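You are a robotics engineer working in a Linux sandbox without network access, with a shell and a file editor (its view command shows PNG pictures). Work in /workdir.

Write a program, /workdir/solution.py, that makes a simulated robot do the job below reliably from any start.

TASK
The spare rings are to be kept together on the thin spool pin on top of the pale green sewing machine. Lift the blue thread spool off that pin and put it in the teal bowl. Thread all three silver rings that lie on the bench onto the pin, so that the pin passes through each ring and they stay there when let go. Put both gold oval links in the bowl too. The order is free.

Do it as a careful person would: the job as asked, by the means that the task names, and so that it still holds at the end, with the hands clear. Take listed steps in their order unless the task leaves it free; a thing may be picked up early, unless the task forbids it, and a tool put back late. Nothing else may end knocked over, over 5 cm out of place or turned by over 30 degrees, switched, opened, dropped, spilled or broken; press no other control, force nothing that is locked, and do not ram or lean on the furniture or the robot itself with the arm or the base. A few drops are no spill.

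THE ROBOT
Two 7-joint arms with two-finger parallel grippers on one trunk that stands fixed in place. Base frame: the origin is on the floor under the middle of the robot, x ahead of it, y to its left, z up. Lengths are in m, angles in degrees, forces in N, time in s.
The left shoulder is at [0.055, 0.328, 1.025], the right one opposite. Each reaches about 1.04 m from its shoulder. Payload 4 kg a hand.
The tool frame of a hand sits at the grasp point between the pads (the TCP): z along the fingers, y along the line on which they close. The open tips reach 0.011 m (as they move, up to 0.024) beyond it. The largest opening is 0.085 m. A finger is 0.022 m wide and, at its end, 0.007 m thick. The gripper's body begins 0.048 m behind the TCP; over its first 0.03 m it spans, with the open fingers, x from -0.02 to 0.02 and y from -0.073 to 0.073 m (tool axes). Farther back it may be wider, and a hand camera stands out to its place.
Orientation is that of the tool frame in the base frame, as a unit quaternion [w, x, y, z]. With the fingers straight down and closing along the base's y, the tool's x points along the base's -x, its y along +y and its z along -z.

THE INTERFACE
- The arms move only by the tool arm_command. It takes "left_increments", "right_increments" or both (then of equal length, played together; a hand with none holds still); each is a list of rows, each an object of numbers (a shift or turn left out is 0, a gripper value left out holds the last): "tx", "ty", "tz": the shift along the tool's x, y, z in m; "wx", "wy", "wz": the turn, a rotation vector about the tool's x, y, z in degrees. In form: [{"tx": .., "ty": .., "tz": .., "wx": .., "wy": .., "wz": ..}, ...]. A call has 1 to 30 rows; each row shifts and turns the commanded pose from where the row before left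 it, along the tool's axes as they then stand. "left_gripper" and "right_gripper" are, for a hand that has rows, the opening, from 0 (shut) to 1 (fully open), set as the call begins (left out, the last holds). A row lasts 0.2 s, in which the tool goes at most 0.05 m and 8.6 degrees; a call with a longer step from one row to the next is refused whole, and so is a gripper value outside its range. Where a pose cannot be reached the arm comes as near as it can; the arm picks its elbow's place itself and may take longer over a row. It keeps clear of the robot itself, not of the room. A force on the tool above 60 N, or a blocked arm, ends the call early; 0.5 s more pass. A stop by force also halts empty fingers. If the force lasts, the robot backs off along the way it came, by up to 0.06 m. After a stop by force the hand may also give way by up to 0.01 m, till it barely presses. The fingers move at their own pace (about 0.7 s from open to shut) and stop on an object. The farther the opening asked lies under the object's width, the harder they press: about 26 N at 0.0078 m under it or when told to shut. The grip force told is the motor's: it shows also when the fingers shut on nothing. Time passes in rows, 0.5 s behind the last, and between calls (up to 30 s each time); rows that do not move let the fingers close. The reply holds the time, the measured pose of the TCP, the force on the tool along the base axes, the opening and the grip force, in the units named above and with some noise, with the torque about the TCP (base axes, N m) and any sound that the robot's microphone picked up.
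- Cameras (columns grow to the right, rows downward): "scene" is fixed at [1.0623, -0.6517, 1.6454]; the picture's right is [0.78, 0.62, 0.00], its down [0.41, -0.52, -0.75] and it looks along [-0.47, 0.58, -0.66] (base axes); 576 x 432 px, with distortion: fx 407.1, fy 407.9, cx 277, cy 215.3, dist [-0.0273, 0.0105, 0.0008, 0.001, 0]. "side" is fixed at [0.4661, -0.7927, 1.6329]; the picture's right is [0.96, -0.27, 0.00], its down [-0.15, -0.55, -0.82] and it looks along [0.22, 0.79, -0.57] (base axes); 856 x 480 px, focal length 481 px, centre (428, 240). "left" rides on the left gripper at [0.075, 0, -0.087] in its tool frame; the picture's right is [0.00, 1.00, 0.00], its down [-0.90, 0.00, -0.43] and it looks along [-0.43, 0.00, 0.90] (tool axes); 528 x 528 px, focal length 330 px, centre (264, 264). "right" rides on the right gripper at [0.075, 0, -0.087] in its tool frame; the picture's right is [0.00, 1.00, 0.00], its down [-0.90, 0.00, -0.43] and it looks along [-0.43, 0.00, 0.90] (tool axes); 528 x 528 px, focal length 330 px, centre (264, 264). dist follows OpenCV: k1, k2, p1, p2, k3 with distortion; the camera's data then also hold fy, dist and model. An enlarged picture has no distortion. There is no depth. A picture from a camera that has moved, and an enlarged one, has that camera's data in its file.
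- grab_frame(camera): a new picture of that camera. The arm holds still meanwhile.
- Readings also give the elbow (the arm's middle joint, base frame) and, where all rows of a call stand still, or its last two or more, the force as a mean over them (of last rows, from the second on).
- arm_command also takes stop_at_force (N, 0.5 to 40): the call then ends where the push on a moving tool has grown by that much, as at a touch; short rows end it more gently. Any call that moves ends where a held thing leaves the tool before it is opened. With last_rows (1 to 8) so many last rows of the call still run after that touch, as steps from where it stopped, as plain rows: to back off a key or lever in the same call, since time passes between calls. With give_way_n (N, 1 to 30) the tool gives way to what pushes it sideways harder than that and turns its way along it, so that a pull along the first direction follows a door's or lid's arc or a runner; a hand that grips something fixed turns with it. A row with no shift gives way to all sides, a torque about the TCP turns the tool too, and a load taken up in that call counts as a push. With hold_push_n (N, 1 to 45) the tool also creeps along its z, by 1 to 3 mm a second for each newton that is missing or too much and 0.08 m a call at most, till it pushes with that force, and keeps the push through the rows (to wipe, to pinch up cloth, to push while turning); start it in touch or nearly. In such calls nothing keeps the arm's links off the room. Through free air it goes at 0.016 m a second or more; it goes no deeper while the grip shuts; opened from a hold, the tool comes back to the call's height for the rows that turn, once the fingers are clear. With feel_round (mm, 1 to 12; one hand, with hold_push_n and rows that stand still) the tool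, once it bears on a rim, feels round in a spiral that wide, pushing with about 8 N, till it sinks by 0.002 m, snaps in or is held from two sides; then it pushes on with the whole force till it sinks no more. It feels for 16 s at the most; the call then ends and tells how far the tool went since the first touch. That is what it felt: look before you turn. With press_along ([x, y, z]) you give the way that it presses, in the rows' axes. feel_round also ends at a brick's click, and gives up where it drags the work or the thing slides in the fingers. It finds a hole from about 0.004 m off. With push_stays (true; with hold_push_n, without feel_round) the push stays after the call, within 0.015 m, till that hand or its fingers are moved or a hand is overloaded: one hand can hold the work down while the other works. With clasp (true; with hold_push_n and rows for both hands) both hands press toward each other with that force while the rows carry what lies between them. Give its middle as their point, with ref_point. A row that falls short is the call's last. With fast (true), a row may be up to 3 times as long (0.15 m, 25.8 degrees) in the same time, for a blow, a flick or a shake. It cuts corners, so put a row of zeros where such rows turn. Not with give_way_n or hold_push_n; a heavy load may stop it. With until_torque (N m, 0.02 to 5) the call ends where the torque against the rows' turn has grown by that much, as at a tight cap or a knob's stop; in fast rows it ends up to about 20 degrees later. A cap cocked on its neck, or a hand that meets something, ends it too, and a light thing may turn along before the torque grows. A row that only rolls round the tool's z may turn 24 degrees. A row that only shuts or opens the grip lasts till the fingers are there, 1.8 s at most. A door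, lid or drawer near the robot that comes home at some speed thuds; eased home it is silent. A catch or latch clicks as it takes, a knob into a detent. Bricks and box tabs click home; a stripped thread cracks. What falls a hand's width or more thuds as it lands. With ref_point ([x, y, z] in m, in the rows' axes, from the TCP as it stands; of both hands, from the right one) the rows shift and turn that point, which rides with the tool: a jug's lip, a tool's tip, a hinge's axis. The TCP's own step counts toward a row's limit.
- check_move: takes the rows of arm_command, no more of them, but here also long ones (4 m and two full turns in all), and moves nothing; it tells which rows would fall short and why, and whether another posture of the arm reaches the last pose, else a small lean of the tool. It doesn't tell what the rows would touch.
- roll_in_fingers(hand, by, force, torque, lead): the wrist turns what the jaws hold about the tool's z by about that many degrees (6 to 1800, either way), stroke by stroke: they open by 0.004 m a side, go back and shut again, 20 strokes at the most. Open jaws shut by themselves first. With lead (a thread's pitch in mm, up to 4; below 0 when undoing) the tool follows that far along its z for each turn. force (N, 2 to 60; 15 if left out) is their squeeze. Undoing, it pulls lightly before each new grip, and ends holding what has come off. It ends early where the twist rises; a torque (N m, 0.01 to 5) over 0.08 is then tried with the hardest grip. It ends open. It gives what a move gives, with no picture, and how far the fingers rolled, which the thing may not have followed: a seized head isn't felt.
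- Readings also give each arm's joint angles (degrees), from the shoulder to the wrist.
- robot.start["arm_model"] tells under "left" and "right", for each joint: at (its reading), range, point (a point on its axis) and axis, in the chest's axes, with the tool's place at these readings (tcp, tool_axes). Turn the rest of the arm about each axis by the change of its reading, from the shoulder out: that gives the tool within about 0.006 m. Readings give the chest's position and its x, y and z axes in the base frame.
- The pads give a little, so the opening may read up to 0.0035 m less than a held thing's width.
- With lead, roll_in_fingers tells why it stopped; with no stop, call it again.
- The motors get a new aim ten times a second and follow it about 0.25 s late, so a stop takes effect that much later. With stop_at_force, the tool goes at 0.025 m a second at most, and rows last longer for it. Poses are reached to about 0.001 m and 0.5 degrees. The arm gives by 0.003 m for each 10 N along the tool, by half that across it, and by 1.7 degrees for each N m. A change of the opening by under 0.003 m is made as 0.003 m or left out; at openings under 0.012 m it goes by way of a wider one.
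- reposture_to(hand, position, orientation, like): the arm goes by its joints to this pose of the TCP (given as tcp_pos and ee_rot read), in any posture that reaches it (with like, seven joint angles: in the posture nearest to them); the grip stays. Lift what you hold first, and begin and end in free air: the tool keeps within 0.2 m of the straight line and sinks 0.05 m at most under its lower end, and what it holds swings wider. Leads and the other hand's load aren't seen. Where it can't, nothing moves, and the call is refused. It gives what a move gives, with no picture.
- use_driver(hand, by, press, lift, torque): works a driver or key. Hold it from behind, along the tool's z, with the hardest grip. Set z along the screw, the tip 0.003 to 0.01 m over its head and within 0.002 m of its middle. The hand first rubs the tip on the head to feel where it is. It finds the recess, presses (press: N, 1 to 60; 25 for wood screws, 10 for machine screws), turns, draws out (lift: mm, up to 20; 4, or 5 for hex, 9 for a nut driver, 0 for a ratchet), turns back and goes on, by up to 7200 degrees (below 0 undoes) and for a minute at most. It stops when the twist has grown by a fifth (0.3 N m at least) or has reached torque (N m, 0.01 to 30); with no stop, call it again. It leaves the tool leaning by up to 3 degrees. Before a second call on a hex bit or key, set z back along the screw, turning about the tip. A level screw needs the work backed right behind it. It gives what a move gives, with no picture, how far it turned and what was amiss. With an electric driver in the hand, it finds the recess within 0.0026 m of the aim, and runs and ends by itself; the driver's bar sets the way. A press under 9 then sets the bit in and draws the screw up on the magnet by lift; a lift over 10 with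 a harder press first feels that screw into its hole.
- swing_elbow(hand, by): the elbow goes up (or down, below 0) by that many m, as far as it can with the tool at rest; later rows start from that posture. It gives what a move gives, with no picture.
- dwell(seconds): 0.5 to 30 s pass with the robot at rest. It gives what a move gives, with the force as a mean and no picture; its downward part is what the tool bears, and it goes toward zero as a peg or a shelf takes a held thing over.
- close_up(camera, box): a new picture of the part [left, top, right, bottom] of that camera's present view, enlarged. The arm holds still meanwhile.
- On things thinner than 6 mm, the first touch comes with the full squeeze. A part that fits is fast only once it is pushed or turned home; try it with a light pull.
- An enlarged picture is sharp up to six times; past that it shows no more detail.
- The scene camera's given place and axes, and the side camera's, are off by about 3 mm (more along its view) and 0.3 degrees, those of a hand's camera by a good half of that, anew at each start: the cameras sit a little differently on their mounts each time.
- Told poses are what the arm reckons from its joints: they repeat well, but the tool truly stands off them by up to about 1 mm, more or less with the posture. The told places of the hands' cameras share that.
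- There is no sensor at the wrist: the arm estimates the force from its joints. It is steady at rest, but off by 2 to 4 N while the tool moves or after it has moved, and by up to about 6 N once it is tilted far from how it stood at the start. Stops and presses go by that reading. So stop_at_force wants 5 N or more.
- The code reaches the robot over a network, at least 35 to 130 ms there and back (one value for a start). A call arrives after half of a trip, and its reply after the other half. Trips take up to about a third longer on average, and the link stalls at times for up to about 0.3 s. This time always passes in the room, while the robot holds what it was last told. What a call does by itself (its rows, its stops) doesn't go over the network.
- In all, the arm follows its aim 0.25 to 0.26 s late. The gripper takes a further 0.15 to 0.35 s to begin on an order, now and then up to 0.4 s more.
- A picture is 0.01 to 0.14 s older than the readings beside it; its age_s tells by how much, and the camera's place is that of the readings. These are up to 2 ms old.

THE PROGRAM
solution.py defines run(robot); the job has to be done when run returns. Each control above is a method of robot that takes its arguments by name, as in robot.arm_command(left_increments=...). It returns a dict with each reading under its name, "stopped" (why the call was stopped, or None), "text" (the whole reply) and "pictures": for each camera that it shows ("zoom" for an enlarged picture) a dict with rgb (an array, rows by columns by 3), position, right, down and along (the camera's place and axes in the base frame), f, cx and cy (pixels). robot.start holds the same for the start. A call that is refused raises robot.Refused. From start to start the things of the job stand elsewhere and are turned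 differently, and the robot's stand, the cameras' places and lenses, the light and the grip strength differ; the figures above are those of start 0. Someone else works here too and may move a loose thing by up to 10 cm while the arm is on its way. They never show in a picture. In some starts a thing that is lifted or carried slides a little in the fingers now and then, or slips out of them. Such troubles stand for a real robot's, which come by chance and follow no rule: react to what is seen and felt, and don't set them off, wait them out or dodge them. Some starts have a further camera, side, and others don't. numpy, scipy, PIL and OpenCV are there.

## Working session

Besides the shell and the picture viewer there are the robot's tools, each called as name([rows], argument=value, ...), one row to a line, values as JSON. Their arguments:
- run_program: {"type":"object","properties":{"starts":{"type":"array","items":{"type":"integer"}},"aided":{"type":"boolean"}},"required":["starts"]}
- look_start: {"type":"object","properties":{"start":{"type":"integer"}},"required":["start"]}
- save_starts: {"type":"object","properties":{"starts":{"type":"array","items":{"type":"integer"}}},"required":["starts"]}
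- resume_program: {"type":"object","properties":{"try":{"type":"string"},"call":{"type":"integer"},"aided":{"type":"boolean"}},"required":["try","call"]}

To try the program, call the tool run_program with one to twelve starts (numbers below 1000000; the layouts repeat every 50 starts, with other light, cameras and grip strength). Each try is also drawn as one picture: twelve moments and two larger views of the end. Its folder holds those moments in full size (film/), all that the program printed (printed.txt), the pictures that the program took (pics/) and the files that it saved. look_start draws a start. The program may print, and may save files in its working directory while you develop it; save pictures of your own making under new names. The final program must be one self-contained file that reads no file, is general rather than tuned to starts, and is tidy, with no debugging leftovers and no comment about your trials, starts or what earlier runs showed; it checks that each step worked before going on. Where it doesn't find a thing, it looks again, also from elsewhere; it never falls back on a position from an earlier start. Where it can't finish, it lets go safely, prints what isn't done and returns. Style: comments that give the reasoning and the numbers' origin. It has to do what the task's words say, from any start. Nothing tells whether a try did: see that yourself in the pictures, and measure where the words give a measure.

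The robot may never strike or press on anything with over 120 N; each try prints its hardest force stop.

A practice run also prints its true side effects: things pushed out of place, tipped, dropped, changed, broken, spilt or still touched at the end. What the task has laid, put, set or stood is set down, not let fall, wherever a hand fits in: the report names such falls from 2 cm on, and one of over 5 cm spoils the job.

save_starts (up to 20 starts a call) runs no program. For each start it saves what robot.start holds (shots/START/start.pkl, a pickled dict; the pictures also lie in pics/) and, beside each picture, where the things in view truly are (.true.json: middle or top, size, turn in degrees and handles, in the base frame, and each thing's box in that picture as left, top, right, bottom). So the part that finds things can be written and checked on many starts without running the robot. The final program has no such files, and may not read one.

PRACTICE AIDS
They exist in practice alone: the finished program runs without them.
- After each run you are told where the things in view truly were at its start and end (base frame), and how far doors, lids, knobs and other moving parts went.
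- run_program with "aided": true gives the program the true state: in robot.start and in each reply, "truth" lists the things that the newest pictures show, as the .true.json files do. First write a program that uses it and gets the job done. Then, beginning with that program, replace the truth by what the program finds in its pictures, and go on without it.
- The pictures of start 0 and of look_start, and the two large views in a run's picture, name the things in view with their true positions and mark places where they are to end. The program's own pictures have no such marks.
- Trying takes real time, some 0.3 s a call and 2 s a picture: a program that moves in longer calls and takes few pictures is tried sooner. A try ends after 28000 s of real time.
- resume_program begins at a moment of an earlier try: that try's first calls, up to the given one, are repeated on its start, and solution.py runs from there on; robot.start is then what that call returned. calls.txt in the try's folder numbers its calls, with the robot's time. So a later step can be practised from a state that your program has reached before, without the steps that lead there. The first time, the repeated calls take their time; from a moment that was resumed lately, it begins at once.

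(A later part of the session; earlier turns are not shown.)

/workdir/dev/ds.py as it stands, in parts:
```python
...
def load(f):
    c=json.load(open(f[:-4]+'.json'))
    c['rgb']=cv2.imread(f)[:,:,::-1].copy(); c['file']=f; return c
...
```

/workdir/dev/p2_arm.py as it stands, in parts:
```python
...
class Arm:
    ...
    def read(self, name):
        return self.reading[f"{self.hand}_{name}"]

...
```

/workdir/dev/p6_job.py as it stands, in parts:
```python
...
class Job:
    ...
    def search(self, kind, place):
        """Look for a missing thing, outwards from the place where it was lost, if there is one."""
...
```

```bash
cd /workdir; cut -c1-210 runs/017_start10/log.txt | grep -v "see_bowl"
```

```text
[  0.0 #0]  find_machine ((array([ 0.8848, -0.0576,  0.    ]), np.float64(-0.4)), np.float64(0.67))
[  2.7 #1] take_posture left [  0.374   0.336   1.2   180.     -0.229] gap 0.0850 F [0.3, 0.5, -0.1] q [-114  -20  -78   76  -20  107 -150]
[ 11.1 #2]  take_posture left [ 0.428  0.639  1.2   39.937 11.864] gap 0.0850 F [-1.5, 0.9, 0.7] q [-40  15   0  62   0  91   0]
[ 12.4 #3] take_posture right [   0.373   -0.336    1.2   -180.       0.   ] gap 0.0850 F [-1.0, -1.7, -0.2] q [-112  -16  -82   76  -17  106 -154]
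[ 20.9 #4]  take_posture right [  0.428  -0.638   1.2   -40.105  11.949] gap 0.0850 F [1.1, -0.5, -0.3] q [-41  15   0  62   0  91   0]
[ 20.9 #4]  route [[-0.35, 0.15, 0.98]]
[ 27.1 #6]  picture left [  0.536   0.094   0.98  -26.487  45.147] gap 0.0850 F [-0.8, -0.7, 2.0] q [ 36  14  12 124  44  -5 -44]
[ 27.1 #6]  route [[-0.46, 0.69, 1.2]]
[ 31.1 #7]  route [[-0.35, -0.25, 0.98]]
[ 34.9 #9]  picture right [ 0.533 -0.305  0.98  42.81  44.756] gap 0.0850 F [-0.2, -0.6, 0.0] q [-38  18 -21 120 -62  38 112]
[ 34.9 #9]  route [[-0.25, 0.05, 1.18]]
[ 39.2 #11]  picture right [  0.635  -0.006   1.18  -10.59   44.745] gap 0.0850 F [0.2, -0.5, -0.9] q [ 70  33  50  62   6  60 -45]
[ 39.2 #11]  find_machine ((array([ 0.8892, -0.0474,  0.    ]), np.float64(0.1)), np.float64(0.8))
[ 39.2 #11]  take_in ring [ 0.524 -0.108  0.803] up 0.86 | link [0.692 0.054 0.802] yaw 105 0.86 | link [ 0.748 -0.012  0.802] yaw 155 0.85 | link [ 0.743 -0.367  0.802] yaw 117 0.51
[ 39.2 #11]  take_in link [ 0.743 -0.367  0.802] yaw 117 0.51 | ring [ 0.523 -0.103  0.803] up 0.87 | ring [0.553 0.052 0.803] up 0.85 | link [0.695 0.061 0.802] yaw 108 0.86 | link [ 0.753 -0.008  0.802] yaw 1
[ 39.2 #11]  take_in link [ 0.743 -0.367  0.802] yaw 117 0.51 | ring [ 0.523 -0.103  0.803] up 0.87 | ring [0.553 0.052 0.803] up 0.85 | link [0.695 0.061 0.802] yaw 108 0.86 | link [ 0.75  -0.011  0.802] yaw 1
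[ 39.2 #11]  route [[-0.35, 0.05, 1.08]]
[ 44.4 #13]  picture right [ 0.538  0.002  1.08  -5.259 30.304] gap 0.0850 F [-0.4, -0.2, 0.0] q [ 74  27  44  80   2  57 -43]
[ 44.4 #13] put_away link [0.695 0.061 0.802] yaw 108 0.86
[ 44.4 #13]  choose_grasp left [  0.694   0.064   0.826 -76.742  36.   ] open 0.041 cost 1.2 
[ 44.4 #13]  route [[-0.46, -0.59, 1.2]]
[ 49.2 #14] take_posture right [  0.428  -0.638   1.199 -39.825  11.976] gap 0.0850 F [0.0, -0.5, -1.0] q [  0  22  68  63 -26  96  20]
[ 53.1 #15]  take_posture right [  0.428  -0.639   1.201 -40.143  11.959] gap 0.0850 F [0.5, -0.2, -1.4] q [-39  15   2  62   0  91   0]
[ 53.1 #15]  route [[-0.2, 0.15, 0.92]]
[ 57.8 #17]  picture left [  0.685   0.104   0.918 -76.691  35.834] gap 0.0413 F [-0.7, -0.4, 0.5] q [-11  51 -33  70 -10  50  74]
[ 57.8 #17]  take_in link [ 0.743 -0.367  0.802] yaw 117 0.51 | ring [ 0.523 -0.103  0.803] up 0.87 | ring [0.553 0.052 0.803] up 0.85 | spool [ 0.889 -0.047  1.092] up 1.00 | link [ 0.749 -0.011  0.802] yaw 15
[ 57.8 #17]  sight link [0.692 0.055 0.802] yaw 106 0.88 err [-1.8  1.3  0. ]
[ 59.7 #19]  picture left [  0.691   0.064   0.84  -78.452  35.85 ] gap 0.0413 F [-1.0, -1.4, 1.2] q [ -7  59 -33  69  -9  43  76]
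[ 59.7 #19]  take_in link [ 0.743 -0.367  0.802] yaw 117 0.51 | ring [ 0.523 -0.103  0.803] up 0.87 | ring [0.553 0.052 0.803] up 0.85 | spool [ 0.889 -0.047  1.092] up 1.00 | link [ 0.749 -0.011  0.802] yaw 15
[ 59.7 #19]  sight link [0.692 0.055 0.802] yaw 106 0.90 err [-1.7  0.6  0. ]
[ 61.5 #20]  feel 0.0000 left [  0.691   0.059   0.824 -79.631  36.007] gap 0.0413 F [-1.5, -0.9, 1.5] q [ -6  61 -33  69  -8  42  77]
[ 63.5 #21]  set_gap 0.0150 -> 0.0246
[ 64.7 #22]  route [[-0.2, 0.11, 0.9], [-0.2, 0.11, 0.92], [-0.32, 0.25, 0.92]]
[ 71.4 #24]  picture left [  0.566   0.204   0.924 -14.503  14.961] gap 0.0246 F [-0.3, 0.1, 0.7] q [21 26 10 99 -8 40  8]
[ 75.4 #26]  feel 0.0002 left [  0.586   0.193   0.842 -14.503  14.961] gap 0.0246 F [-0.9, -0.3, 1.9] q [ 20  36   8 100 -10  30   9]
[ 76.7 #27]  set_gap 0.0346 -> 0.0351
[ 78.5 #29]  picture left [  0.565   0.198   0.924 -14.503  14.961] gap 0.0351 F [-0.7, 0.2, 0.1] q [21 26 10 99 -8 40  7]
[ 78.5 #29]  in_bowl link [0.583 0.194 0.807] yaw 171 0.92 err [-1.6 -0.4  1. ]
[ 78.5 #29]  put_away {'link': 1, 'spool': 0, 'ring': 0}
[ 78.5 #29] put_away link [ 0.749 -0.011  0.802] yaw 157 0.90
[ 78.5 #29]  choose_grasp left [  0.742  -0.009   0.825 -23.297  44.   ] open 0.041 cost 0.6 
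[ 78.5 #29]  route [[-0.19, 0.06, 0.91]]
[ 82.0 #31]  picture left [  0.697   0.012   0.911 -23.343  43.942] gap 0.0413 F [-0.9, 0.5, 0.9] q [32 40  6 94 -8  3  3]
[ 82.0 #31]  take_in link [ 0.743 -0.367  0.802] yaw 117 0.51 | ring [ 0.523 -0.103  0.803] up 0.87 | ring [0.553 0.052 0.803] up 0.85 | spool [ 0.889 -0.047  1.092] up 1.00 | link [ 0.749 -0.013  0.802] yaw 15
[ 82.0 #31]  sight link [ 0.749 -0.013  0.802] yaw 156 0.90 err [-2.4 -0.3  0. ]
[ 84.0 #33]  picture left [  0.735  -0.006   0.838 -24.853  43.928] gap 0.0410 F [-1.7, 0.7, 1.5] q [28 51  2 86 -7 -1  4]
[ 84.0 #33]  take_in link [ 0.743 -0.367  0.802] yaw 117 0.51 | ring [ 0.523 -0.103  0.803] up 0.87 | ring [0.553 0.052 0.803] up 0.85 | spool [ 0.889 -0.047  1.092] up 1.00 | link [ 0.749 -0.013  0.802] yaw 15
[ 84.0 #33]  sight None 
[ 84.0 #33] !! correct Lost it is not where it was seen [ 0.7486 -0.0133  0.802 ]
[ 86.0 #34] search ('link', array([ 0.7486, -0.0133,  0.802 ]))
[ 86.0 #34]  route [[-0.35, 0.05, 0.98]]
[ 90.3 #36]  picture left [ 0.539  0.001  0.98   5.591 30.3  ] gap 0.0850 F [-0.6, 0.4, -0.1] q [ 80  35  54  92 -11  42 -36]
[ 90.3 #36]  take_in link [ 0.743 -0.367  0.802] yaw 117 0.51 | ring [ 0.523 -0.103  0.803] up 0.87 | spool [ 0.889 -0.047  1.092] up 1.00 | link [0.73  0.053 0.802] yaw 158 0.88 | ring [0.554 0.043 0.803] up 0
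[ 90.3 #36]  search {'link': 1, 'spool': 0, 'ring': 0}
[ 90.3 #36] put_away link [0.73  0.053 0.802] yaw 158 0.88
[ 90.3 #36]  choose_grasp left [  0.723   0.056   0.825 -21.528  44.   ] open 0.041 cost 0.6 
[ 90.3 #36]  route [[-0.21, 0.12, 0.91]]
[ 94.0 #38]  picture left [  0.677   0.074   0.911 -21.263  44.153] gap 0.0413 F [-0.1, 0.3, 2.4] q [ 24  35   2 103  -8  -2   6]
[ 94.0 #38]  take_in link [ 0.743 -0.367  0.802] yaw 117 0.51 | ring [ 0.523 -0.103  0.803] up 0.87 | spool [ 0.889 -0.047  1.092] up 1.00 | ring [0.554 0.043 0.803] up 0.86 | link [0.73  0.054 0.802] yaw 159 0
[ 94.0 #38]  sight link [0.73  0.054 0.802] yaw 159 0.89 err [-1.9 -1.   0. ]
[ 95.9 #40]  picture left [  0.717   0.059   0.838 -20.425  43.877] gap 0.0413 F [-0.4, -0.5, 1.8] q [24 47  2 96 -9 -7  6]
[ 95.9 #40]  take_in link [ 0.743 -0.367  0.802] yaw 117 0.51 | ring [ 0.523 -0.103  0.803] up 0.87 | spool [ 0.889 -0.047  1.092] up 1.00 | ring [0.554 0.043 0.803] up 0.86 | link [0.73  0.054 0.802] yaw 159 0
[ 95.9 #40]  sight link [0.73  0.054 0.802] yaw 159 0.90 err [-1.7 -0.9  0. ]
[ 97.8 #41]  feel 0.0003 left [  0.723   0.056   0.824 -20.968  43.992] gap 0.0413 F [-0.6, -0.4, 3.0] q [23 49  0 95 -8 -8  6]
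[ 99.5 #42]  set_gap 0.0150 -> 0.0246
[100.8 #43]  route [[-0.17, 0.1, 0.89], [-0.33, 0.24, 0.93], [-0.33, 0.24, 0.93]]
[106.2 #45]  picture left [  0.561   0.196   0.926 -14.867  15.21 ] gap 0.0246 F [0.1, 0.5, 0.6] q [ 18  25   4 100  -3  40   3]
[110.3 #47]  feel 0.0009 left [  0.585   0.194   0.844 -14.848  15.421] gap 0.0246 F [0.3, 0.3, 2.9] q [ 16  35   3 101  -4  29   4]
[111.5 #48]  set_gap 0.0346 -> 0.0347
[113.3 #50]  picture left [  0.564   0.2     0.926 -14.848  15.421] gap 0.0347 F [-0.4, -0.3, -0.1] q [ 17  25   4 100  -3  40   3]
[113.3 #50]  in_bowl link [0.584 0.193 0.807] yaw 159 0.87 err [-2.5 -0.6  1. ]
[113.3 #50]  put_away {'link': 2, 'spool': 0, 'ring': 0}
[113.3 #50] put_away spool [ 0.889 -0.047  1.092] up 1.00
[113.3 #50]  choose_grasp left [  0.881  -0.043   1.101 -24.463  70.   ] open 0.056 cost 2.3 
[113.3 #50]  route [[-0.07, 0.03, 1.16]]
[120.3 #52]  picture left [  0.82   -0.016   1.161 -24.669  70.12 ] gap 0.0558 F [-1.1, -1.2, 2.6] q [24 36 -1 73 -1  1  2]
[120.3 #52]  take_in link [ 0.743 -0.367  0.802] yaw 117 0.51 | ring [ 0.523 -0.103  0.803] up 0.87 | spool [ 0.889 -0.047  1.092] up 1.00 | ring [0.554 0.043 0.803] up 0.86
[120.3 #52]  sight spool [ 0.881 -0.05   1.093] up 1.00 err [-3.6  0.2  0.5]
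[121.9 #54]  picture left [  0.845  -0.033   1.129 -24.675  70.276] gap 0.0558 F [-0.3, -1.7, 2.7] q [25 41  0 69 -2  0  1]
[121.9 #54]  take_in link [ 0.743 -0.367  0.802] yaw 117 0.51 | ring [ 0.523 -0.103  0.803] up 0.87 | ring [0.554 0.043 0.803] up 0.86 | spool [ 0.881 -0.05   1.093] up 1.00
[121.9 #54]  sight spool [ 0.881 -0.051  1.093] up 1.00 err [-3.7 -0.6  0.5]
[125.1 #55]  feel -0.0010 left [  0.872  -0.047   1.098 -24.181  70.037] gap 0.0558 F [-0.4, -0.4, 2.1] q [26 47  2 63 -2  0  1]
[126.5 #56]  set_gap 0.0220 -> 0.0316
[128.5 #57]  route [[-0.07, 0.0, 1.17], [-0.3, 0.24, 0.93]]
[136.7 #59]  picture left [  0.584   0.194   0.928 -14.94    4.718] gap 0.0316 F [-1.0, 0.1, -0.3] q [20 34  9 82 -6 60  5]
[140.9 #61]    stopped: stopped in row 8 (left hand): the force on the tool changed by as much as was asked; the c
[140.9 #61]  feel 0.0062 left [  0.592   0.194   0.848 -14.935   4.816] gap 0.0316 F [-1.2, 0.1, 2.6] q [19 40  8 87 -6 48  6]
[142.3 #62]  set_gap 0.0416 -> 0.0421
[144.1 #64]  picture left [  0.584   0.194   0.926 -14.954   4.876] gap 0.0421 F [-0.7, 0.1, -0.1] q [19 34  8 83 -6 59  5]
[144.1 #64]  in_bowl spool [0.59  0.193 0.823] yaw 168 0.85 err [-5.   0.5 -5. ]
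[144.1 #64]  put_away {'link': 2, 'spool': 1, 'ring': 0}
[144.1 #64] search ('ring', None)
[144.1 #64]  route [[-0.35, 0.15, 0.98]]
[148.7 #66]  picture left [  0.531   0.099   0.98  -26.103  45.066] gap 0.0850 F [-0.8, 0.6, 1.2] q [ 23  14  -3 125  -6  -4   7]
[148.7 #66]  take_in link [ 0.743 -0.367  0.802] yaw 117 0.51 | ring [0.554 0.043 0.803] up 0.86 | ring [ 0.524 -0.109  0.803] up 0.87
[148.7 #66]  route [[-0.25, -0.05, 0.98]]
[151.7 #68]  picture left [  0.632  -0.102   0.98  -77.371  45.244] gap 0.0850 F [-2.3, -1.8, 1.0] q [ -4  55 -58  72  17  37  42]
[151.7 #68]  take_in link [ 0.743 -0.367  0.802] yaw 117 0.51 | ring [0.554 0.043 0.803] up 0.86 | ring [ 0.524 -0.109  0.803] up 0.87 | ring [ 0.525 -0.22   0.803] up 0.84
[151.7 #68]  search {'link': 2, 'spool': 1, 'ring': 0}
[151.7 #68] put_away ring [ 0.524 -0.109  0.803] up 0.87
[151.7 #68]  choose_grasp right [  0.516  -0.107   0.823 -14.455  48.   ] open 0.057 cost 0.3 
[151.7 #68]  route [[-0.45, 0.69, 1.2]]
[157.9 #69]  route [[-0.42, -0.04, 0.91]]
[163.1 #71]  picture right [  0.466  -0.096   0.903 -14.693  47.589] gap 0.0573 F [-1.1, 1.4, -0.9] q [  42   31  -22  123   85   56 -144]
[163.1 #71]  take_in link [ 0.743 -0.367  0.802] yaw 117 0.51 | ring [0.554 0.043 0.803] up 0.86 | ring [ 0.526 -0.107  0.803] up 0.87 | ring [ 0.528 -0.223  0.803] up 0.86
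[163.1 #71]  sight ring [ 0.526 -0.107  0.803] up 0.87 err [ 0.4  1.3 -0. ]
[165.8 #73]  picture right [  0.511  -0.104   0.833 -14.709  47.888] gap 0.0573 F [0.6, 0.5, -0.8] q [  39   43  -17  122  100   54 -155]
[165.8 #73]  take_in link [ 0.743 -0.367  0.802] yaw 117 0.51 | ring [0.554 0.043 0.803] up 0.86 | ring [ 0.525 -0.107  0.803] up 0.87 | ring [ 0.526 -0.226  0.803] up 0.86
[165.8 #73]  sight ring [ 0.525 -0.107  0.803] up 0.87 err [-1.4  0.7 -0. ]
[167.4 #74]  feel 0.0004 right [  0.516  -0.105   0.822 -14.292  47.833] gap 0.0573 F [0.5, 0.0, 0.5] q [  38   44  -16  122  102   54 -157]
[169.1 #75]    stopped: stopped in row 1 (right hand): the held thing left the tool; the commanded pose is now the
[169.1 #75]  set_gap 0.0310 -> 0.0304
[170.1 #76]  set_gap 0.0570 -> 0.0569
[170.1 #76] !! lift Lost the jaws shut to 30 mm and missed it [ 0.5246 -0.1073  0.803 ]
[172.9 #77]  route [[-0.45, -0.59, 1.2]]
[177.2 #78] search ('ring', array([ 0.5246, -0.1073,  0.803 ]))
[177.2 #78]  route [[-0.35, -0.15, 1.08]]
[183.4 #80]  picture right [ 0.532 -0.202  1.08  15.325 14.753] gap 0.0850 F [1.1, 0.1, 0.0] q [12 14 -4 86  1 65  0]
[183.4 #80]  take_in link [ 0.743 -0.367  0.802] yaw 117 0.51 | ring [0.555 0.05  0.803] up 0.87 | ring [ 0.538 -0.106  0.803] up 0.87 | ring [ 0.526 -0.22   0.803] up 0.86
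[183.4 #80]  search {'link': 2, 'spool': 1, 'ring': 0}
[183.4 #80] put_away ring [0.555 0.05  0.803] up 0.87
[183.4 #80]  choose_grasp right [ 0.548  0.047  0.823 27.556 48.   ] open 0.057 cost 0.2 
[183.4 #80]  route [[-0.38, 0.07, 0.91]]
[187.3 #82]  picture right [ 0.501  0.022  0.905 27.465 47.993] gap 0.0573 F [-0.4, 0.3, 0.5] q [ 76  33  41 126  16 -20 -38]
[187.3 #82]  take_in link [ 0.743 -0.367  0.802] yaw 117 0.51 | ring [ 0.538 -0.106  0.803] up 0.87 | ring [ 0.526 -0.22   0.803] up 0.86 | ring [0.556 0.045 0.803] up 0.87
[187.3 #82]  sight ring [0.556 0.045 0.803] up 0.87 err [ 0.1  0.6 -0. ]
[190.1 #84]  picture right [ 0.542  0.037  0.835 27.294 47.934] gap 0.0573 F [0.7, 0.1, -0.9] q [ 68  46  36 120  16 -28 -42]
[190.1 #84]  take_in link [ 0.743 -0.367  0.802] yaw 117 0.51 | ring [ 0.538 -0.106  0.803] up 0.87 | ring [ 0.526 -0.22   0.803] up 0.86 | ring [0.555 0.045 0.803] up 0.87
[190.1 #84]  sight ring [0.555 0.045 0.803] up 0.87 err [-0.6  0.6 -0. ]
[191.7 #85]  feel -0.0003 right [ 0.549  0.041  0.822 27.816 47.984] gap 0.0573 F [0.4, 0.1, 0.7] q [ 67  49  36 119  16 -29 -42]
[193.1 #86]  set_gap 0.0310 -> 0.0417
[194.3 #87]  route [[-0.11, -0.02, 1.14], [-0.05, -0.02, 1.14]]
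[211.9 #90]  feel -0.0002 right [ 0.873 -0.053  1.093 19.262 54.065] gap 0.0417 F [-0.1, 0.3, 1.8] q [ 10  47 -22  53  29  30 -16]
[213.1 #91]  set_gap 0.0557 -> 0.0558
[215.1 #93]  picture right [ 0.828 -0.069  1.163 18.782 53.879] gap 0.0558 F [1.3, -0.5, 0.1] q [  8  38 -24  57  27  34 -16]
[215.1 #93]  put_away {'link': 2, 'spool': 1, 'ring': 1}
[215.1 #93] put_away ring [ 0.526 -0.22   0.803] up 0.86
[215.1 #93]  choose_grasp left [  0.521  -0.214   0.823 -49.71   48.   ] open 0.057 cost 0.3 
[215.1 #93]  route [[-0.45, -0.59, 1.2]]
[220.3 #94]  route [[-0.39, -0.12, 0.91]]
[226.6 #96]  picture left [  0.488  -0.173   0.905 -49.627  47.905] gap 0.0573 F [-0.8, -0.9, 2.4] q [  21   45  -44  107  123   28 -107]
[226.6 #96]  take_in link [ 0.743 -0.367  0.802] yaw 117 0.51 | ring [ 0.538 -0.106  0.803] up 0.87 | ring [ 0.526 -0.221  0.803] up 0.86
[226.6 #96]  sight ring [ 0.526 -0.221  0.803] up 0.86 err [-2.3  0.3 -0. ]
[228.6 #98]  picture left [  0.516  -0.209   0.835 -49.607  48.   ] gap 0.0573 F [-1.4, -0.4, 1.6] q [  24   57  -44  100  131   32 -108]
[228.6 #98]  take_in link [ 0.743 -0.367  0.802] yaw 117 0.51 | ring [ 0.538 -0.106  0.803] up 0.87 | ring [ 0.525 -0.22   0.803] up 0.86
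[228.6 #98]  sight ring [ 0.525 -0.22   0.803] up 0.86 err [-2.7  0.6 -0. ]
[231.1 #99]  feel -0.0001 left [  0.52   -0.215   0.822 -49.706  48.332] gap 0.0573 F [-0.7, -0.4, 1.6] q [  24   59  -43   98  133   32 -110]
[232.3 #100]  set_gap 0.0310 -> 0.0417
[233.5 #101]  route [[-0.25, 0.02, 0.85], [-0.25, 0.02, 1.0], [-0.05, 0.02, 1.14]]
[253.4 #104]  feel -0.0004 left [  0.87   -0.046   1.1   -25.001  60.133] gap 0.0417 F [-1.2, -0.5, 2.2] q [  8  56 -52  50  72  33 -37]
[254.6 #105]  set_gap 0.0557 -> 0.0562
[256.6 #107]  picture left [  0.824  -0.023   1.165 -25.001  60.133] gap 0.0562 F [-0.2, -0.5, 1.8] q [  3  48 -55  57  69  37 -38]
[256.6 #107]  put_away {'link': 2, 'spool': 1, 'ring': 2}
[256.6 #107]  route [[-0.45, 0.69, 1.2]]
[261.4 #108] take_posture left [ 0.429  0.64   1.196 39.55  11.896] gap 0.0562 F [-0.5, -1.2, 0.3] q [-75  25 -63  61  26  95 -18]
[265.1 #109]  take_posture left [ 0.428  0.639  1.2   39.871 11.771] gap 0.0562 F [-0.9, 0.9, 0.1] q [-40  15   0  61   0  92   0]
[265.1 #109] put_away ring [ 0.538 -0.106  0.803] up 0.87
[265.1 #109]  choose_grasp right [ 0.534 -0.111  0.824 55.135 44.   ] open 0.057 cost 0.3 
[265.1 #109]  route [[-0.38, -0.1, 0.91]]
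[270.1 #111]  picture right [ 0.508 -0.151  0.909 55.463 43.882] gap 0.0558 F [-0.3, -0.7, -1.3] q [-39  38 -56 125 -61   4 114]
[270.1 #111]  take_in link [ 0.743 -0.367  0.802] yaw 117 0.51 | ring [ 0.538 -0.108  0.803] up 0.87
[270.1 #111]  sight ring [ 0.538 -0.108  0.803] up 0.87 err [-1.1  1.  -0. ]
[272.1 #113]  picture right [ 0.532 -0.118  0.836 55.357 43.914] gap 0.0558 F [-0.4, -0.8, -0.4] q [-35  60 -64 123 -54 -18 115]
[272.1 #113]  take_in link [ 0.743 -0.367  0.802] yaw 117 0.51 | ring [ 0.538 -0.109  0.803] up 0.87
[272.1 #113]  sight ring [ 0.538 -0.109  0.803] up 0.87 err [-1.2  0.3 -0. ]
[273.7 #114]  feel 0.0003 right [ 0.535 -0.114  0.823 55.356 44.198] gap 0.0558 F [0.1, -0.9, -0.4] q [-35  64 -65 123 -50 -22 114]
[275.2 #115]  set_gap 0.0310 -> 0.0410
[276.4 #116]  route [[-0.11, -0.02, 1.14], [-0.05, -0.02, 1.14]]
[288.9 #119]  feel 0.0009 right [ 0.871 -0.055  1.108 18.899 54.428] gap 0.0410 F [0.8, -1.5, -0.4] q [ 33  46  36  54 -46  34  26]
[290.1 #120]  set_gap 0.0550 -> 0.0554
[292.1 #122]  picture right [ 0.824 -0.07   1.178 18.899 54.428] gap 0.0554 F [0.9, 0.2, -0.5] q [ 36  38  39  58 -41  39  24]
[292.1 #122]  put_away {'link': 2, 'spool': 1, 'ring': 3}
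[292.1 #122] inspect 
[292.1 #122]  route [[-0.25, 0.05, 1.08]]
[297.2 #124]  picture right [  0.63   -0.002   1.08  -10.062  15.455] gap 0.0850 F [0.9, -1.0, -0.3] q [ 51  47  53  41 -30  90 -28]
[297.2 #124]  take_in 
[297.2 #124]  route [[-0.25, 0.05, 1.18]]
[299.5 #126]  picture right [  0.63   -0.002   1.18  -10.079  45.102] gap 0.0850 F [1.8, 0.6, -0.8] q [ 78  39  71  64 -13  61 -34]
[299.5 #126]  take_in 
[299.5 #126]  route [[-0.35, -0.25, 1.08]]
[303.1 #128]  picture right [ 0.531 -0.303  1.079 43.745 30.178] gap 0.0850 F [1.3, 0.1, -1.7] q [ 11   9  28  99 -35  61  74]
[303.1 #128]  take_in 
[303.1 #128]  inspect {'link': 2, 'spool': 1, 'ring': 3}
[303.1 #128]  route [[-0.45, -0.59, 1.2]]
[307.5 #129] take_posture right [  0.426  -0.639   1.199 -40.208  12.052] gap 0.0850 F [0.9, 0.8, -1.2] q [ -8  18  50  64 -17  93  13]
[310.4 #130]  take_posture right [  0.428  -0.639   1.2   -40.009  11.992] gap 0.0850 F [1.4, 1.1, -0.1] q [-39  15   1  62   0  91   0]
```

View /workdir/runs/017_start10/film.png

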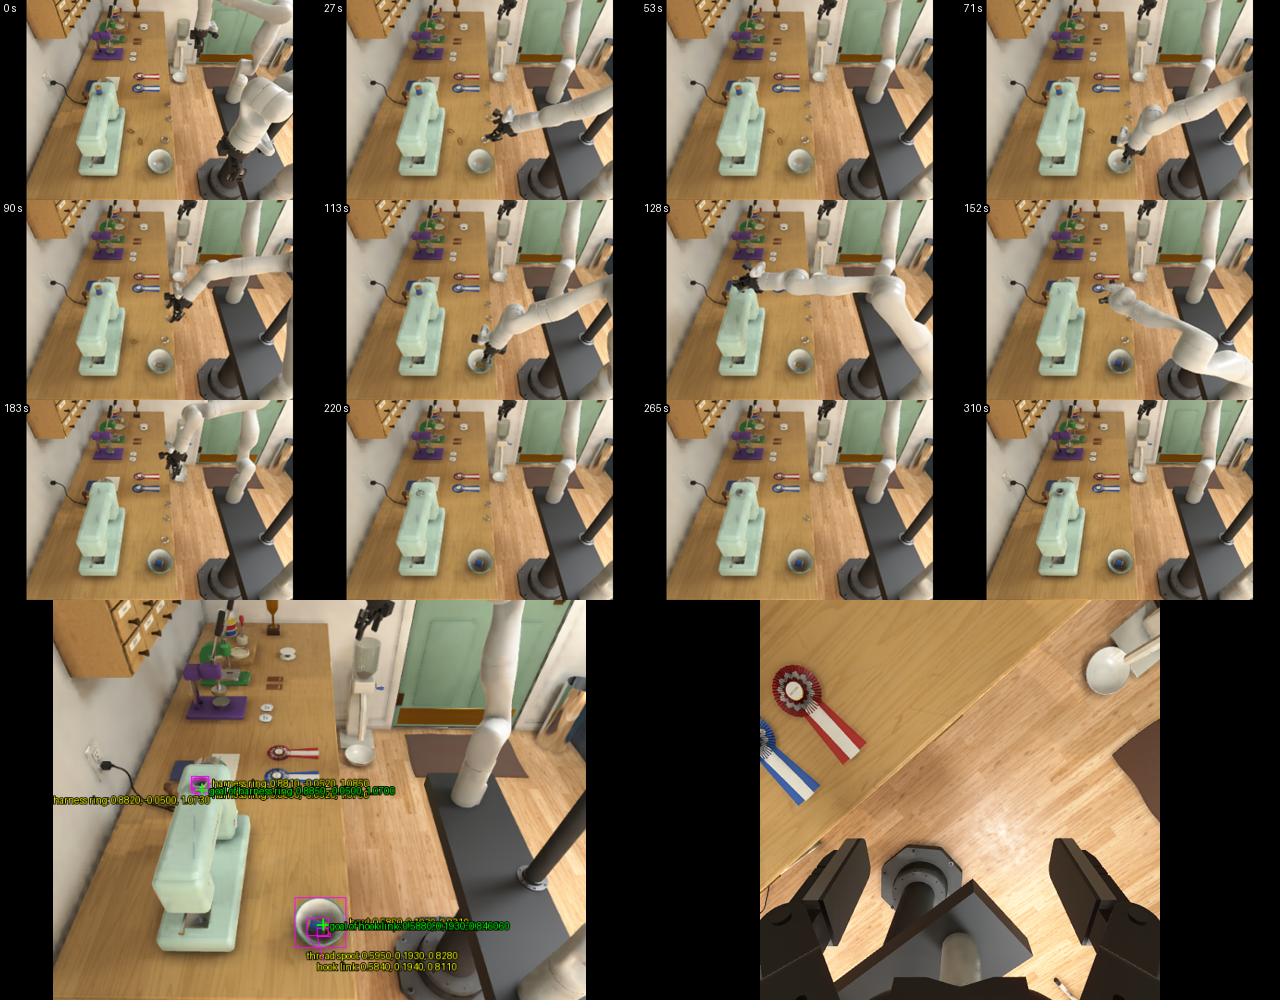

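```bash
cd /workdir; cat > dev/sum.py <<'E'
import sys,re,glob,numpy as np
for r in sorted(sum((glob.glob('/workdir/runs/'+a) for a in sys.argv[1:]),[]),key=lambda r:(r.split('_')[0],int(r.split('start')[1]))):
    try: L=open(r+'/log.txt').read().split('\n')
    except OSError: print(r,'no log'); continue
    print('==',r.split('/')[-1],L[-2][:14],' '.join(re.sub(r'np.float64|array|[()]| +0\. *\]|  +',' ',l.split('find_machine')[1]).replace('  ',' ') for l in L if 'find_machine' in l))
    E=[np.array(l.split('err [')[1].rstrip('] ').split(),float) for l in L if ' sight ' in l and 'err [' in l]
    Q=np.array([l.split('q [')[1].rstrip('] ').split() for l in L if 'q [' in l],float)
    sc=[float(re.search(r' (\d\.\d\d) ',l.split(']')[2]).group(1)) for l in L if ' sight ' in l and 'None' not in l]
    print('   err',np.round(np.max([np.hypot(*e[:2]) for e in E]),1) if E else '','min score',min(sc) if sc else '','q',np.abs(Q).max(0).astype(int),'drags',sum('choose_drag' in l for l in L),'postures',sum('] take_posture' in l for l in L)-2)
    for l in L:
        if '!!' in l or 'THUD' in l or 'count_rings' in l or '] search' in l: print('  ',l[:150])
E
python3 dev/sum.py '017*'; python3 - <<'E'
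import pickle,numpy as np
s=pickle.load(open('/workdir/shots/0/start.pkl','rb')); print(s['arm_model']['left']['range'])
E
```

```text
== 017_start10 [310.4 #130]      [ 0.8848, -0.0576, ,  -0.4 ,  0.67     [ 0.8892, -0.0474, ,  0.1 ,  0.8 
   err 3.7 min score 0.86 q [114  64  82 126 133 107 157] drags 0 postures 3
   [ 84.0 #33] !! correct Lost it is not where it was seen [ 0.7486 -0.0133  0.802 ]
   [ 86.0 #34] search ('link', array([ 0.7486, -0.0133,  0.802 ]))
   [144.1 #64] search ('ring', None)
   [170.1 #76] !! lift Lost the jaws shut to 30 mm and missed it [ 0.5246 -0.1073  0.803 ]
   [177.2 #78] search ('ring', array([ 0.5246, -0.1073,  0.803 ]))
[[-175.0, 175.0], [-126.0, 126.0], [-175.0, 175.0], [2.0, 145.0], [-175.0, 175.0], [-117.0, 117.0], [-175.0, 175.0]]
```

run_program(starts=[7,23,11,12,13,14], aided=true)

```text
start 7: the program ran to its end; ended at 301 s after 108 calls; force stops 0; side effects: none; picture: runs/018_start7/film.png
truly, at the start (base frame, m): thread spool middle [0.885, 0.0, 1.092], turned -90.0 degrees; bowl middle [0.7, 0.079, 0.831], turned -121.0 degrees; harness ring middle [0.533, -0.232, 0.803], turned -40.0 degrees; spool pin top [0.885, 0.0, 1.07], turned -90.0 degrees; harness ring middle [0.889, -0.187, 0.803], turned -179.0 degrees; harness ring middle [0.611, -0.057, 0.803], turned -116.0 degrees; hook link middle [0.533, -0.112, 0.802], turned -175.0 degrees; hook link middle [0.577, 0.176, 0.802], turned 66.0 degrees
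truly, at the end (base frame, m): thread spool middle [0.712, 0.073, 0.829], turned -121.0 degrees; bowl middle [0.7, 0.079, 0.831], turned -121.0 degrees; harness ring middle [0.887, 0.0, 1.085], turned -10.0 degrees; spool pin top [0.885, 0.0, 1.07], turned -90.0 degrees; harness ring middle [0.887, -0.003, 1.079], turned -167.0 degrees; harness ring middle [0.886, 0.0, 1.073], turned -100.0 degrees; hook link middle [0.697, 0.081, 0.806], turned 161.0 degrees; hook link middle [0.694, 0.077, 0.811], turned 34.0 degrees
truly, parts that move: presser foot lifter slides from 0 (shut) to 30 (open) mm: 0.3 at the start, 0.3 to 0.3 on the way, 0.3 at the end; sewing machine start button slides from 0 (shut) to 3 (open) mm: -0 at the start, -0 to -0 on the way, -0 at the end; sewing machine hand wheel turns from 0 (shut) to 360 (open) degrees: -0 at the start, -0 to -0 on the way, -0 at the end; ribbon drawer slides from 0 (shut) to 340 (open) mm: 0 at the start, 0 to 0 on the way, 0 at the end; bells drawer slides from 0 (shut) to 120 (open) mm: 0 at the start, 0 to 0 on the way, 0 at the end
Done: spool and links in the bowl, rings on the pin.

start 23: the program ran to its end; ended at 704 s after 251 calls; force stops 0; side effects: harness ring on the floor; picture: runs/018_start23/film.png
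truly, at the start (base frame, m): thread spool middle [0.696, 0.555, 1.092], turned -45.0 degrees; bowl middle [0.358, 0.581, 0.831], turned -134.0 degrees; harness ring middle [0.518, 0.545, 0.803], turned 60.0 degrees; spool pin top [0.696, 0.555, 1.07], turned -45.0 degrees; harness ring middle [0.757, 0.378, 0.803], turned -16.0 degrees; harness ring middle [0.641, 0.209, 0.803], turned -28.0 degrees; hook link middle [0.644, 0.438, 0.802], turned 148.0 degrees; hook link middle [0.47, 0.327, 0.802], turned 148.0 degrees; sewing machine start button middle [0.67, 0.493, 0.9], slid to -0.0 (shut 0.0, open 0.003); sewing machine middle [0.626, 0.626, 0.955], turned -45.0 degrees; sewing machine hand wheel middle [0.774, 0.478, 1.02], turned to -0.0 degrees (shut 0.0, open 360.0)
truly, at the end (base frame, m): thread spool middle [0.361, 0.586, 0.835], turned -25.0 degrees; bowl middle [0.358, 0.581, 0.831], turned -134.0 degrees; harness ring middle [0.696, 0.554, 1.073], turned 13.0 degrees; spool pin top [0.697, 0.555, 1.07], turned -45.0 degrees; harness ring middle [0.905, -1.003, 0.003], turned 32.0 degrees; harness ring middle [0.696, 0.553, 1.079], turned 132.0 degrees; hook link middle [0.359, 0.578, 0.806], turned -131.0 degrees; hook link middle [0.352, 0.576, 0.811], turned -136.0 degrees; presser foot lifter middle [0.516, 0.745, 0.922], slid to 0.0003 (shut 0.0, open 0.03); sewing machine middle [0.626, 0.626, 0.955], turned -45.0 degrees; sewing machine start button middle [0.67, 0.493, 0.9], slid to -0.0 (shut 0.0, open 0.003); sewing machine hand wheel middle [0.774, 0.478, 1.02], turned to -0.0 degrees (shut 0.0, open 360.0)
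truly, parts that move: sewing machine start button slides from 0 (shut) to 3 (open) mm: -0 at the start, -0 to -0 on the way, -0 at the end; sewing machine hand wheel turns from 0 (shut) to 360 (open) degrees: -0 at the start, -0 to -0 on the way, -0 at the end; presser foot lifter slides from 0 (shut) to 30 (open) mm: 0.3 at the start, 0.3 to 0.3 on the way, 0.3 at the end; ribbon drawer slides from 0 (shut) to 340 (open) mm: 0 at the start, 0 to 0 on the way, 0 at the end; bells drawer slides from 0 (shut) to 120 (open) mm: 0 at the start, 0 to 0 on the way, 0 at the end; snaps drawer slides from 0 (shut) to 120 (open) mm: 0 at the start, 0 to 0 on the way, 0 at the end
ring: it slipped out of the fingers
ring: it slipped out of the fingers
ring: it slipped out of the fingers
ring: it slipped out of the fingers
ring: the left arm cannot take its posture: it found no way there; nothing moved
ring: the left arm cannot take its posture: it found no way there; nothing moved
ring: the left arm cannot take its posture: it found no way there; nothing moved
Not done: 1 ring(s) not on the pin

start 11: the program ran to its end; ended at 295 s after 116 calls; force stops 0; side effects: none; picture: runs/018_start11/film.png
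truly, at the start (base frame, m): thread spool middle [0.935, 0.0, 1.092], turned -90.0 degrees; bowl middle [0.715, 0.247, 0.831], turned -71.0 degrees; harness ring middle [0.812, -0.161, 0.803], turned -14.0 degrees; spool pin top [0.935, 0.0, 1.07], turned -90.0 degrees; harness ring middle [0.949, -0.246, 0.803], turned 154.0 degrees; harness ring middle [0.689, -0.094, 0.803], turned 17.0 degrees; hook link middle [0.724, 0.129, 0.802], turned 162.0 degrees; hook link middle [0.615, 0.078, 0.802], turned 101.0 degrees
truly, at the end (base frame, m): thread spool middle [0.717, 0.235, 0.821], turned -85.0 degrees; bowl middle [0.715, 0.247, 0.831], turned -71.0 degrees; harness ring middle [0.936, 0.001, 1.079], turned -2.0 degrees; spool pin top [0.935, 0.0, 1.07], turned -90.0 degrees; harness ring middle [0.935, -0.001, 1.085], turned 164.0 degrees; harness ring middle [0.938, 0.0, 1.073], turned 15.0 degrees; hook link middle [0.713, 0.264, 0.81], turned -173.0 degrees; hook link middle [0.714, 0.255, 0.806], turned 172.0 degrees
truly, parts that move: sewing machine start button slides from 0 (shut) to 3 (open) mm: -0 at the start, -0 to -0 on the way, -0 at the end; sewing machine hand wheel turns from 0 (shut) to 360 (open) degrees: -0 at the start, -0 to -0 on the way, -0 at the end; presser foot lifter slides from 0 (shut) to 30 (open) mm: 0.3 at the start, 0.3 to 0.3 on the way, 0.3 at the end; ribbon drawer slides from 0 (shut) to 340 (open) mm: 0 at the start, 0 to 0 on the way, 0 at the end; bells drawer slides from 0 (shut) to 120 (open) mm: 0 at the start, 0 to 0 on the way, 0 at the end
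Done: spool and links in the bowl, rings on the pin.

start 12: the program ran to its end; ended at 629 s after 234 calls; force stops 0; side effects: harness ring on the floor; picture: runs/018_start12/film.png
truly, at the start (base frame, m): thread spool middle [0.885, 0.0, 1.092], turned -90.0 degrees; bowl middle [0.591, 0.331, 0.831], turned -99.0 degrees; harness ring middle [0.637, -0.082, 0.803], turned 115.0 degrees; spool pin top [0.885, 0.0, 1.07], turned -90.0 degrees; harness ring middle [0.835, -0.381, 0.803], turned -11.0 degrees; harness ring middle [0.769, -0.168, 0.803], turned 170.0 degrees; hook link middle [0.539, -0.098, 0.802], turned -30.0 degrees; hook link middle [0.544, 0.162, 0.802], turned -154.0 degrees
truly, at the end (base frame, m): thread spool middle [0.59, 0.329, 0.828], turned -93.0 degrees; bowl middle [0.591, 0.331, 0.831], turned -99.0 degrees; harness ring middle [0.883, -0.004, 1.073], turned 115.0 degrees; spool pin top [0.885, 0.0, 1.07], turned -90.0 degrees; harness ring middle [1.095, -1.654, 0.003], turned 122.0 degrees; harness ring middle [0.884, -0.005, 1.079], turned 171.0 degrees; hook link middle [0.585, 0.329, 0.811], turned 5.0 degrees; hook link middle [0.591, 0.327, 0.806], turned -178.0 degrees
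truly, parts that move: sewing machine start button slides from 0 (shut) to 3 (open) mm: -0 at the start, -0 to -0 on the way, -0 at the end; ribbon drawer slides from 0 (shut) to 340 (open) mm: 0 at the start, 0 to 0 on the way, 0 at the end; presser foot lifter slides from 0 (shut) to 30 (open) mm: 0.3 at the start, 0.3 to 0.3 on the way, 0.3 at the end; sewing machine hand wheel turns from 0 (shut) to 360 (open) degrees: -0 at the start, -0 to -0 on the way, -0 at the end; bells drawer slides from 0 (shut) to 120 (open) mm: 0 at the start, 0 to 0 on the way, 0 at the end; felt drawer slides from 0 (shut) to 340 (open) mm: 0 at the start, 0 to 0 on the way, 0 at the end; button press lever turns from 0 (shut) to 70 (open) degrees: -0 at the start, -0 to -0 on the way, -0 at the end; button press ram slides from 0 (shut) to 45 (open) mm: -0 at the start, -0 to -0 on the way, -0 at the end
link: it slipped out of the fingers
ring: it slipped out of the fingers
ring: it slipped out of the fingers
ring: no hand can get at it
ring: no hand can get at it
Not done: 1 ring(s) not on the pin

start 13: the program ran to its end; ended at 322 s after 131 calls; force stops 0; side effects: none; picture: runs/018_start13/film.png
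truly, at the start (base frame, m): thread spool middle [0.935, -0.05, 1.092], turned -90.0 degrees; bowl middle [0.729, 0.299, 0.831], turned -78.0 degrees; harness ring middle [0.587, -0.084, 0.803], turned 178.0 degrees; spool pin top [0.935, -0.05, 1.07], turned -90.0 degrees; harness ring middle [0.922, -0.297, 0.803], turned -96.0 degrees; harness ring middle [0.611, -0.178, 0.803], turned 57.0 degrees; hook link middle [0.704, -0.267, 0.802], turned 118.0 degrees; hook link middle [0.596, 0.189, 0.802], turned 36.0 degrees
truly, at the end (base frame, m): thread spool middle [0.738, 0.299, 0.828], turned -93.0 degrees; bowl middle [0.729, 0.299, 0.831], turned -78.0 degrees; harness ring middle [0.93, -0.053, 1.084], turned 158.0 degrees; spool pin top [0.935, -0.05, 1.07], turned -90.0 degrees; harness ring middle [0.93, -0.049, 1.073], turned -79.0 degrees; harness ring middle [0.945, -0.049, 1.078], turned 85.0 degrees; hook link middle [0.724, 0.3, 0.806], turned 177.0 degrees; hook link middle [0.723, 0.301, 0.811], turned -3.0 degrees
truly, parts that move: sewing machine start button slides from 0 (shut) to 3 (open) mm: -0 at the start, -0 to -0 on the way, -0 at the end; sewing machine hand wheel turns from 0 (shut) to 360 (open) degrees: -0 at the start, -0 to -0 on the way, -0 at the end; ribbon drawer slides from 0 (shut) to 340 (open) mm: 0 at the start, 0 to 0 on the way, 0 at the end; presser foot lifter slides from 0 (shut) to 30 (open) mm: 0.3 at the start, 0.3 to 0.3 on the way, 0.3 at the end; hutch lamp switch turns from 0 (shut) to 50 (open) degrees: 50 at the start, 50 to 50 on the way, 50 at the end; bells drawer slides from 0 (shut) to 120 (open) mm: 0 at the start, 0 to 0 on the way, 0 at the end
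Done: spool and links in the bowl, rings on the pin.

start 14: the program ran to its end; ended at 637 s after 257 calls; force stops 0; side effects: hook link was let fall 4 cm into its place; picture: runs/018_start14/film.png
truly, at the start (base frame, m): thread spool middle [0.935, 0.0, 1.092], turned -90.0 degrees; bowl middle [0.658, 0.301, 0.831], turned 177.0 degrees; harness ring middle [0.79, 0.02, 0.803], turned 160.0 degrees; spool pin top [0.935, 0.0, 1.07], turned -90.0 degrees; harness ring middle [0.826, -0.204, 0.803], turned 174.0 degrees; harness ring middle [0.643, 0.016, 0.803], turned 150.0 degrees; hook link middle [0.752, -0.122, 0.802], turned 149.0 degrees; hook link middle [0.716, 0.196, 0.802], turned -1.0 degrees
truly, at the end (base frame, m): thread spool middle [0.667, 0.304, 0.828], turned -91.0 degrees; bowl middle [0.658, 0.307, 0.831], turned 176.0 degrees; harness ring middle [0.924, 0.003, 1.079], turned 150.0 degrees; spool pin top [0.935, 0.0, 1.07], turned -90.0 degrees; harness ring middle [0.937, -0.01, 1.081], turned -81.0 degrees; harness ring middle [0.93, -0.001, 1.073], turned 137.0 degrees; hook link middle [0.658, 0.314, 0.806], turned -177.0 degrees; hook link middle [0.667, 0.316, 0.811], turned 117.0 degrees
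truly, parts that move: sewing machine start button slides from 0 (shut) to 3 (open) mm: -0 at the start, -0 to -0 on the way, -0 at the end; sewing machine hand wheel turns from 0 (shut) to 360 (open) degrees: -0 at the start, -0 to -0 on the way, -0 at the end; ribbon drawer slides from 0 (shut) to 340 (open) mm: 0 at the start, 0 to 0 on the way, 0 at the end; presser foot lifter slides from 0 (shut) to 30 (open) mm: 0.3 at the start, 0.3 to 0.3 on the way, 0.3 at the end; bells drawer slides from 0 (shut) to 120 (open) mm: 0 at the start, 0 to 0 on the way, 0 at the end; felt drawer slides from 0 (shut) to 340 (open) mm: 0 at the start, 0 to 0 on the way, 0 at the end
link: it slipped out of the fingers
link: it slipped out of the fingers
link: the jaws shut to 15 mm and missed it
link: the jaws shut to 15 mm and missed it
link: no hand can get at it
link: no hand can get at it
ring: it slipped out of the fingers
ring: it slipped out of the fingers
ring: the right arm did not get there (stopped in row 1 (right hand): the held thing left the tool; the commanded pose is now the measured one)
Not done: 1 link(s) not in the bowl; 1 ring(s) not on the pin
```

```bash
cd /workdir; python3 dev/sum.py '018*'
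```

```text
== 018_start7 [300.8 #108]      [0.8835, 0.0116, ,  -0.5 ,  0.64     [ 0.8905, -0.001 , ,  -0.4 ,  0.72 
   err 2.4 min score 0.86 q [114  63  85 123 142 107 154] drags 0 postures 4
== 018_start11 [290.0 #115]      [0.928 , 0.0121, ,  -1.6 ,  0.56     [0.9377, 0.0002, ,  -0.4 ,  0.74 
   err 4.0 min score 0.86 q [107  68 102 118 147 108 155] drags 1 postures 3
== 018_start12 [629.2 #234]      [ 0.883 , -0.0048, ,  0.3 ,  0.73     [ 0.8896, -0.0039, ,  0.2 ,  0.81 
   err 4.4 min score 0.87 q [114  69  86 128 146 107 154] drags 2 postures 10
   [ 97.9 #32] !! move Lost it slipped out of the fingers [0.5491 0.0649 0.8595]
   [117.8 #34] search ('link', array([0.5491, 0.0649, 0.8595]))
   [270.6 #101] !! move Lost it slipped out of the fingers [ 0.7674 -0.167   0.8332]
   [272.7 #102] search ('ring', array([ 0.7674, -0.167 ,  0.8332]))
   [320.3 #112]    THUD
   [320.3 #112] !! move Lost it slipped out of the fingers [ 0.8307 -0.0184  1.1241]
   [324.8 #113]    THUD
   [337.1 #114] search ('ring', array([ 0.8307, -0.0184,  1.1241]))
   [431.3 #152] !! put_away Setback no hand can get at it 
   [431.3 #152] search ('ring', array([ 0.8307, -0.0184,  1.1241]))
   [483.6 #175] !! put_away Setback no hand can get at it 
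   [488.4 #176] search ('ring', array([ 0.8307, -0.0184,  1.1241]))
   [566.8 #208] search ('ring', None)
== 018_start13 [322.2 #131]      [ 0.9301, -0.0451, ,  0.0 ,  0.71     [ 0.9397, -0.0456, ,  0.3 ,  0.79 
   err 3.2 min score 0.87 q [112  72  91 126  52 106 167] drags 0 postures 4
   [ 69.1 #24] search ('link', None)
== 018_start14 [636.8 #257]      [0.9315, 0.004 , ,  -1.4 ,  0.71     [ 0.9405, -0.0016, ,  0.0 ,  0.81 
   err 4.7 min score 0.82 q [107  74 102 123 123 108 152] drags 1 postures 7
   [ 59.6 #19] !! move Lost it slipped out of the fingers [ 0.7264 -0.0299  0.8472]
   [ 59.6 #19] search ('link', array([ 0.7264, -0.0299,  0.8472]))
   [139.3 #57] !! move Lost it slipped out of the fingers [0.6436 0.3017 0.8493]
   [147.2 #60] search ('link', array([0.6436, 0.3017, 0.8493]))
   [184.1 #77] !! lift Lost the jaws shut to 15 mm and missed it [0.6521 0.3005 0.807 ]
   [186.8 #78] search ('link', array([0.6521, 0.3005, 0.807 ]))
   [226.2 #96] !! lift Lost the jaws shut to 15 mm and missed it [0.6603 0.3111 0.807 ]
   [231.4 #98] search ('link', array([0.6603, 0.3111, 0.807 ]))
   [264.1 #109] !! put_away Setback no hand can get at it 
   [264.1 #109] !! put_away Setback no hand can get at it 
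   [402.3 #159]    THUD
   [402.3 #159] !! move Lost it slipped out of the fingers [ 0.8903 -0.0166  1.1266]
   [402.3 #159] search ('ring', array([ 0.8903, -0.0166,  1.1266]))
   [438.8 #173] !! feel Lost it slipped out of the fingers [ 0.9313 -0.0016  1.0867]
   [439.4 #174] !! move Stuck the right arm did not get there (stopped in row 1 (right hand): the held thing left the tool; the commanded pose is now the
   [453.6 #177] search ('ring', array([ 0.9313, -0.0016,  1.0867]))
   [477.3 #187]  count_rings {'link': 1, 'spool': 1, 'ring': 2}
   [535.6 #212] search ('link', None)
   [574.9 #230] search ('ring', None)
== 018_start23 [700.6 #247]      [0.6933, 0.5584, ,  44.5 ,  0.57     [0.6968, 0.5539, ,  44.4 ,  0.85 
   err 1.9 min score 0.87 q [121  65  86 134 149 112 162] drags 1 postures 12
   [237.1 #91] !! move Lost it slipped out of the fingers [0.6395 0.2088 0.8331]
   [237.1 #91] search ('ring', array([0.6395, 0.2088, 0.8331]))
   [267.4 #101]    THUD
   [267.4 #101] !! move Lost it slipped out of the fingers [0.6557 0.4264 1.0144]
   [287.3 #103] search ('ring', array([0.6557, 0.4264, 1.0144]))
   [315.9 #113]    THUD
   [315.9 #113] !! move Lost it slipped out of the fingers [0.6524 0.5393 1.1221]
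   [315.9 #113] search ('ring', array([0.6524, 0.5393, 1.1221]))
   [319.3 #114]    THUD
   [336.4 #123]  count_rings {'link': 2, 'spool': 1, 'ring': 1}
   [412.6 #150]    THUD
   [412.6 #150] !! move Lost it slipped out of the fingers [0.6224 0.3803 1.0044]
   [415.3 #151] !! take_posture Stuck the left arm cannot take its posture: it found no way there; nothing moved 
   [432.1 #152] search ('ring', array([0.6224, 0.3803, 1.0044]))
   [549.7 #191] !! take_posture Stuck the left arm cannot take its posture: it found no way there; nothing moved 
   [549.7 #191] !! take_posture Stuck the left arm cannot take its posture: it found no way there; nothing moved 
   [562.0 #192] search ('ring', array([0.6224, 0.3803, 1.0044]))
   [647.3 #224] search ('ring', None)
   [682.5 #238] !! move Stuck the right arm did not get there (None) 
   [691.0 #241] !! move Stuck the right arm did not get there (None) 
```

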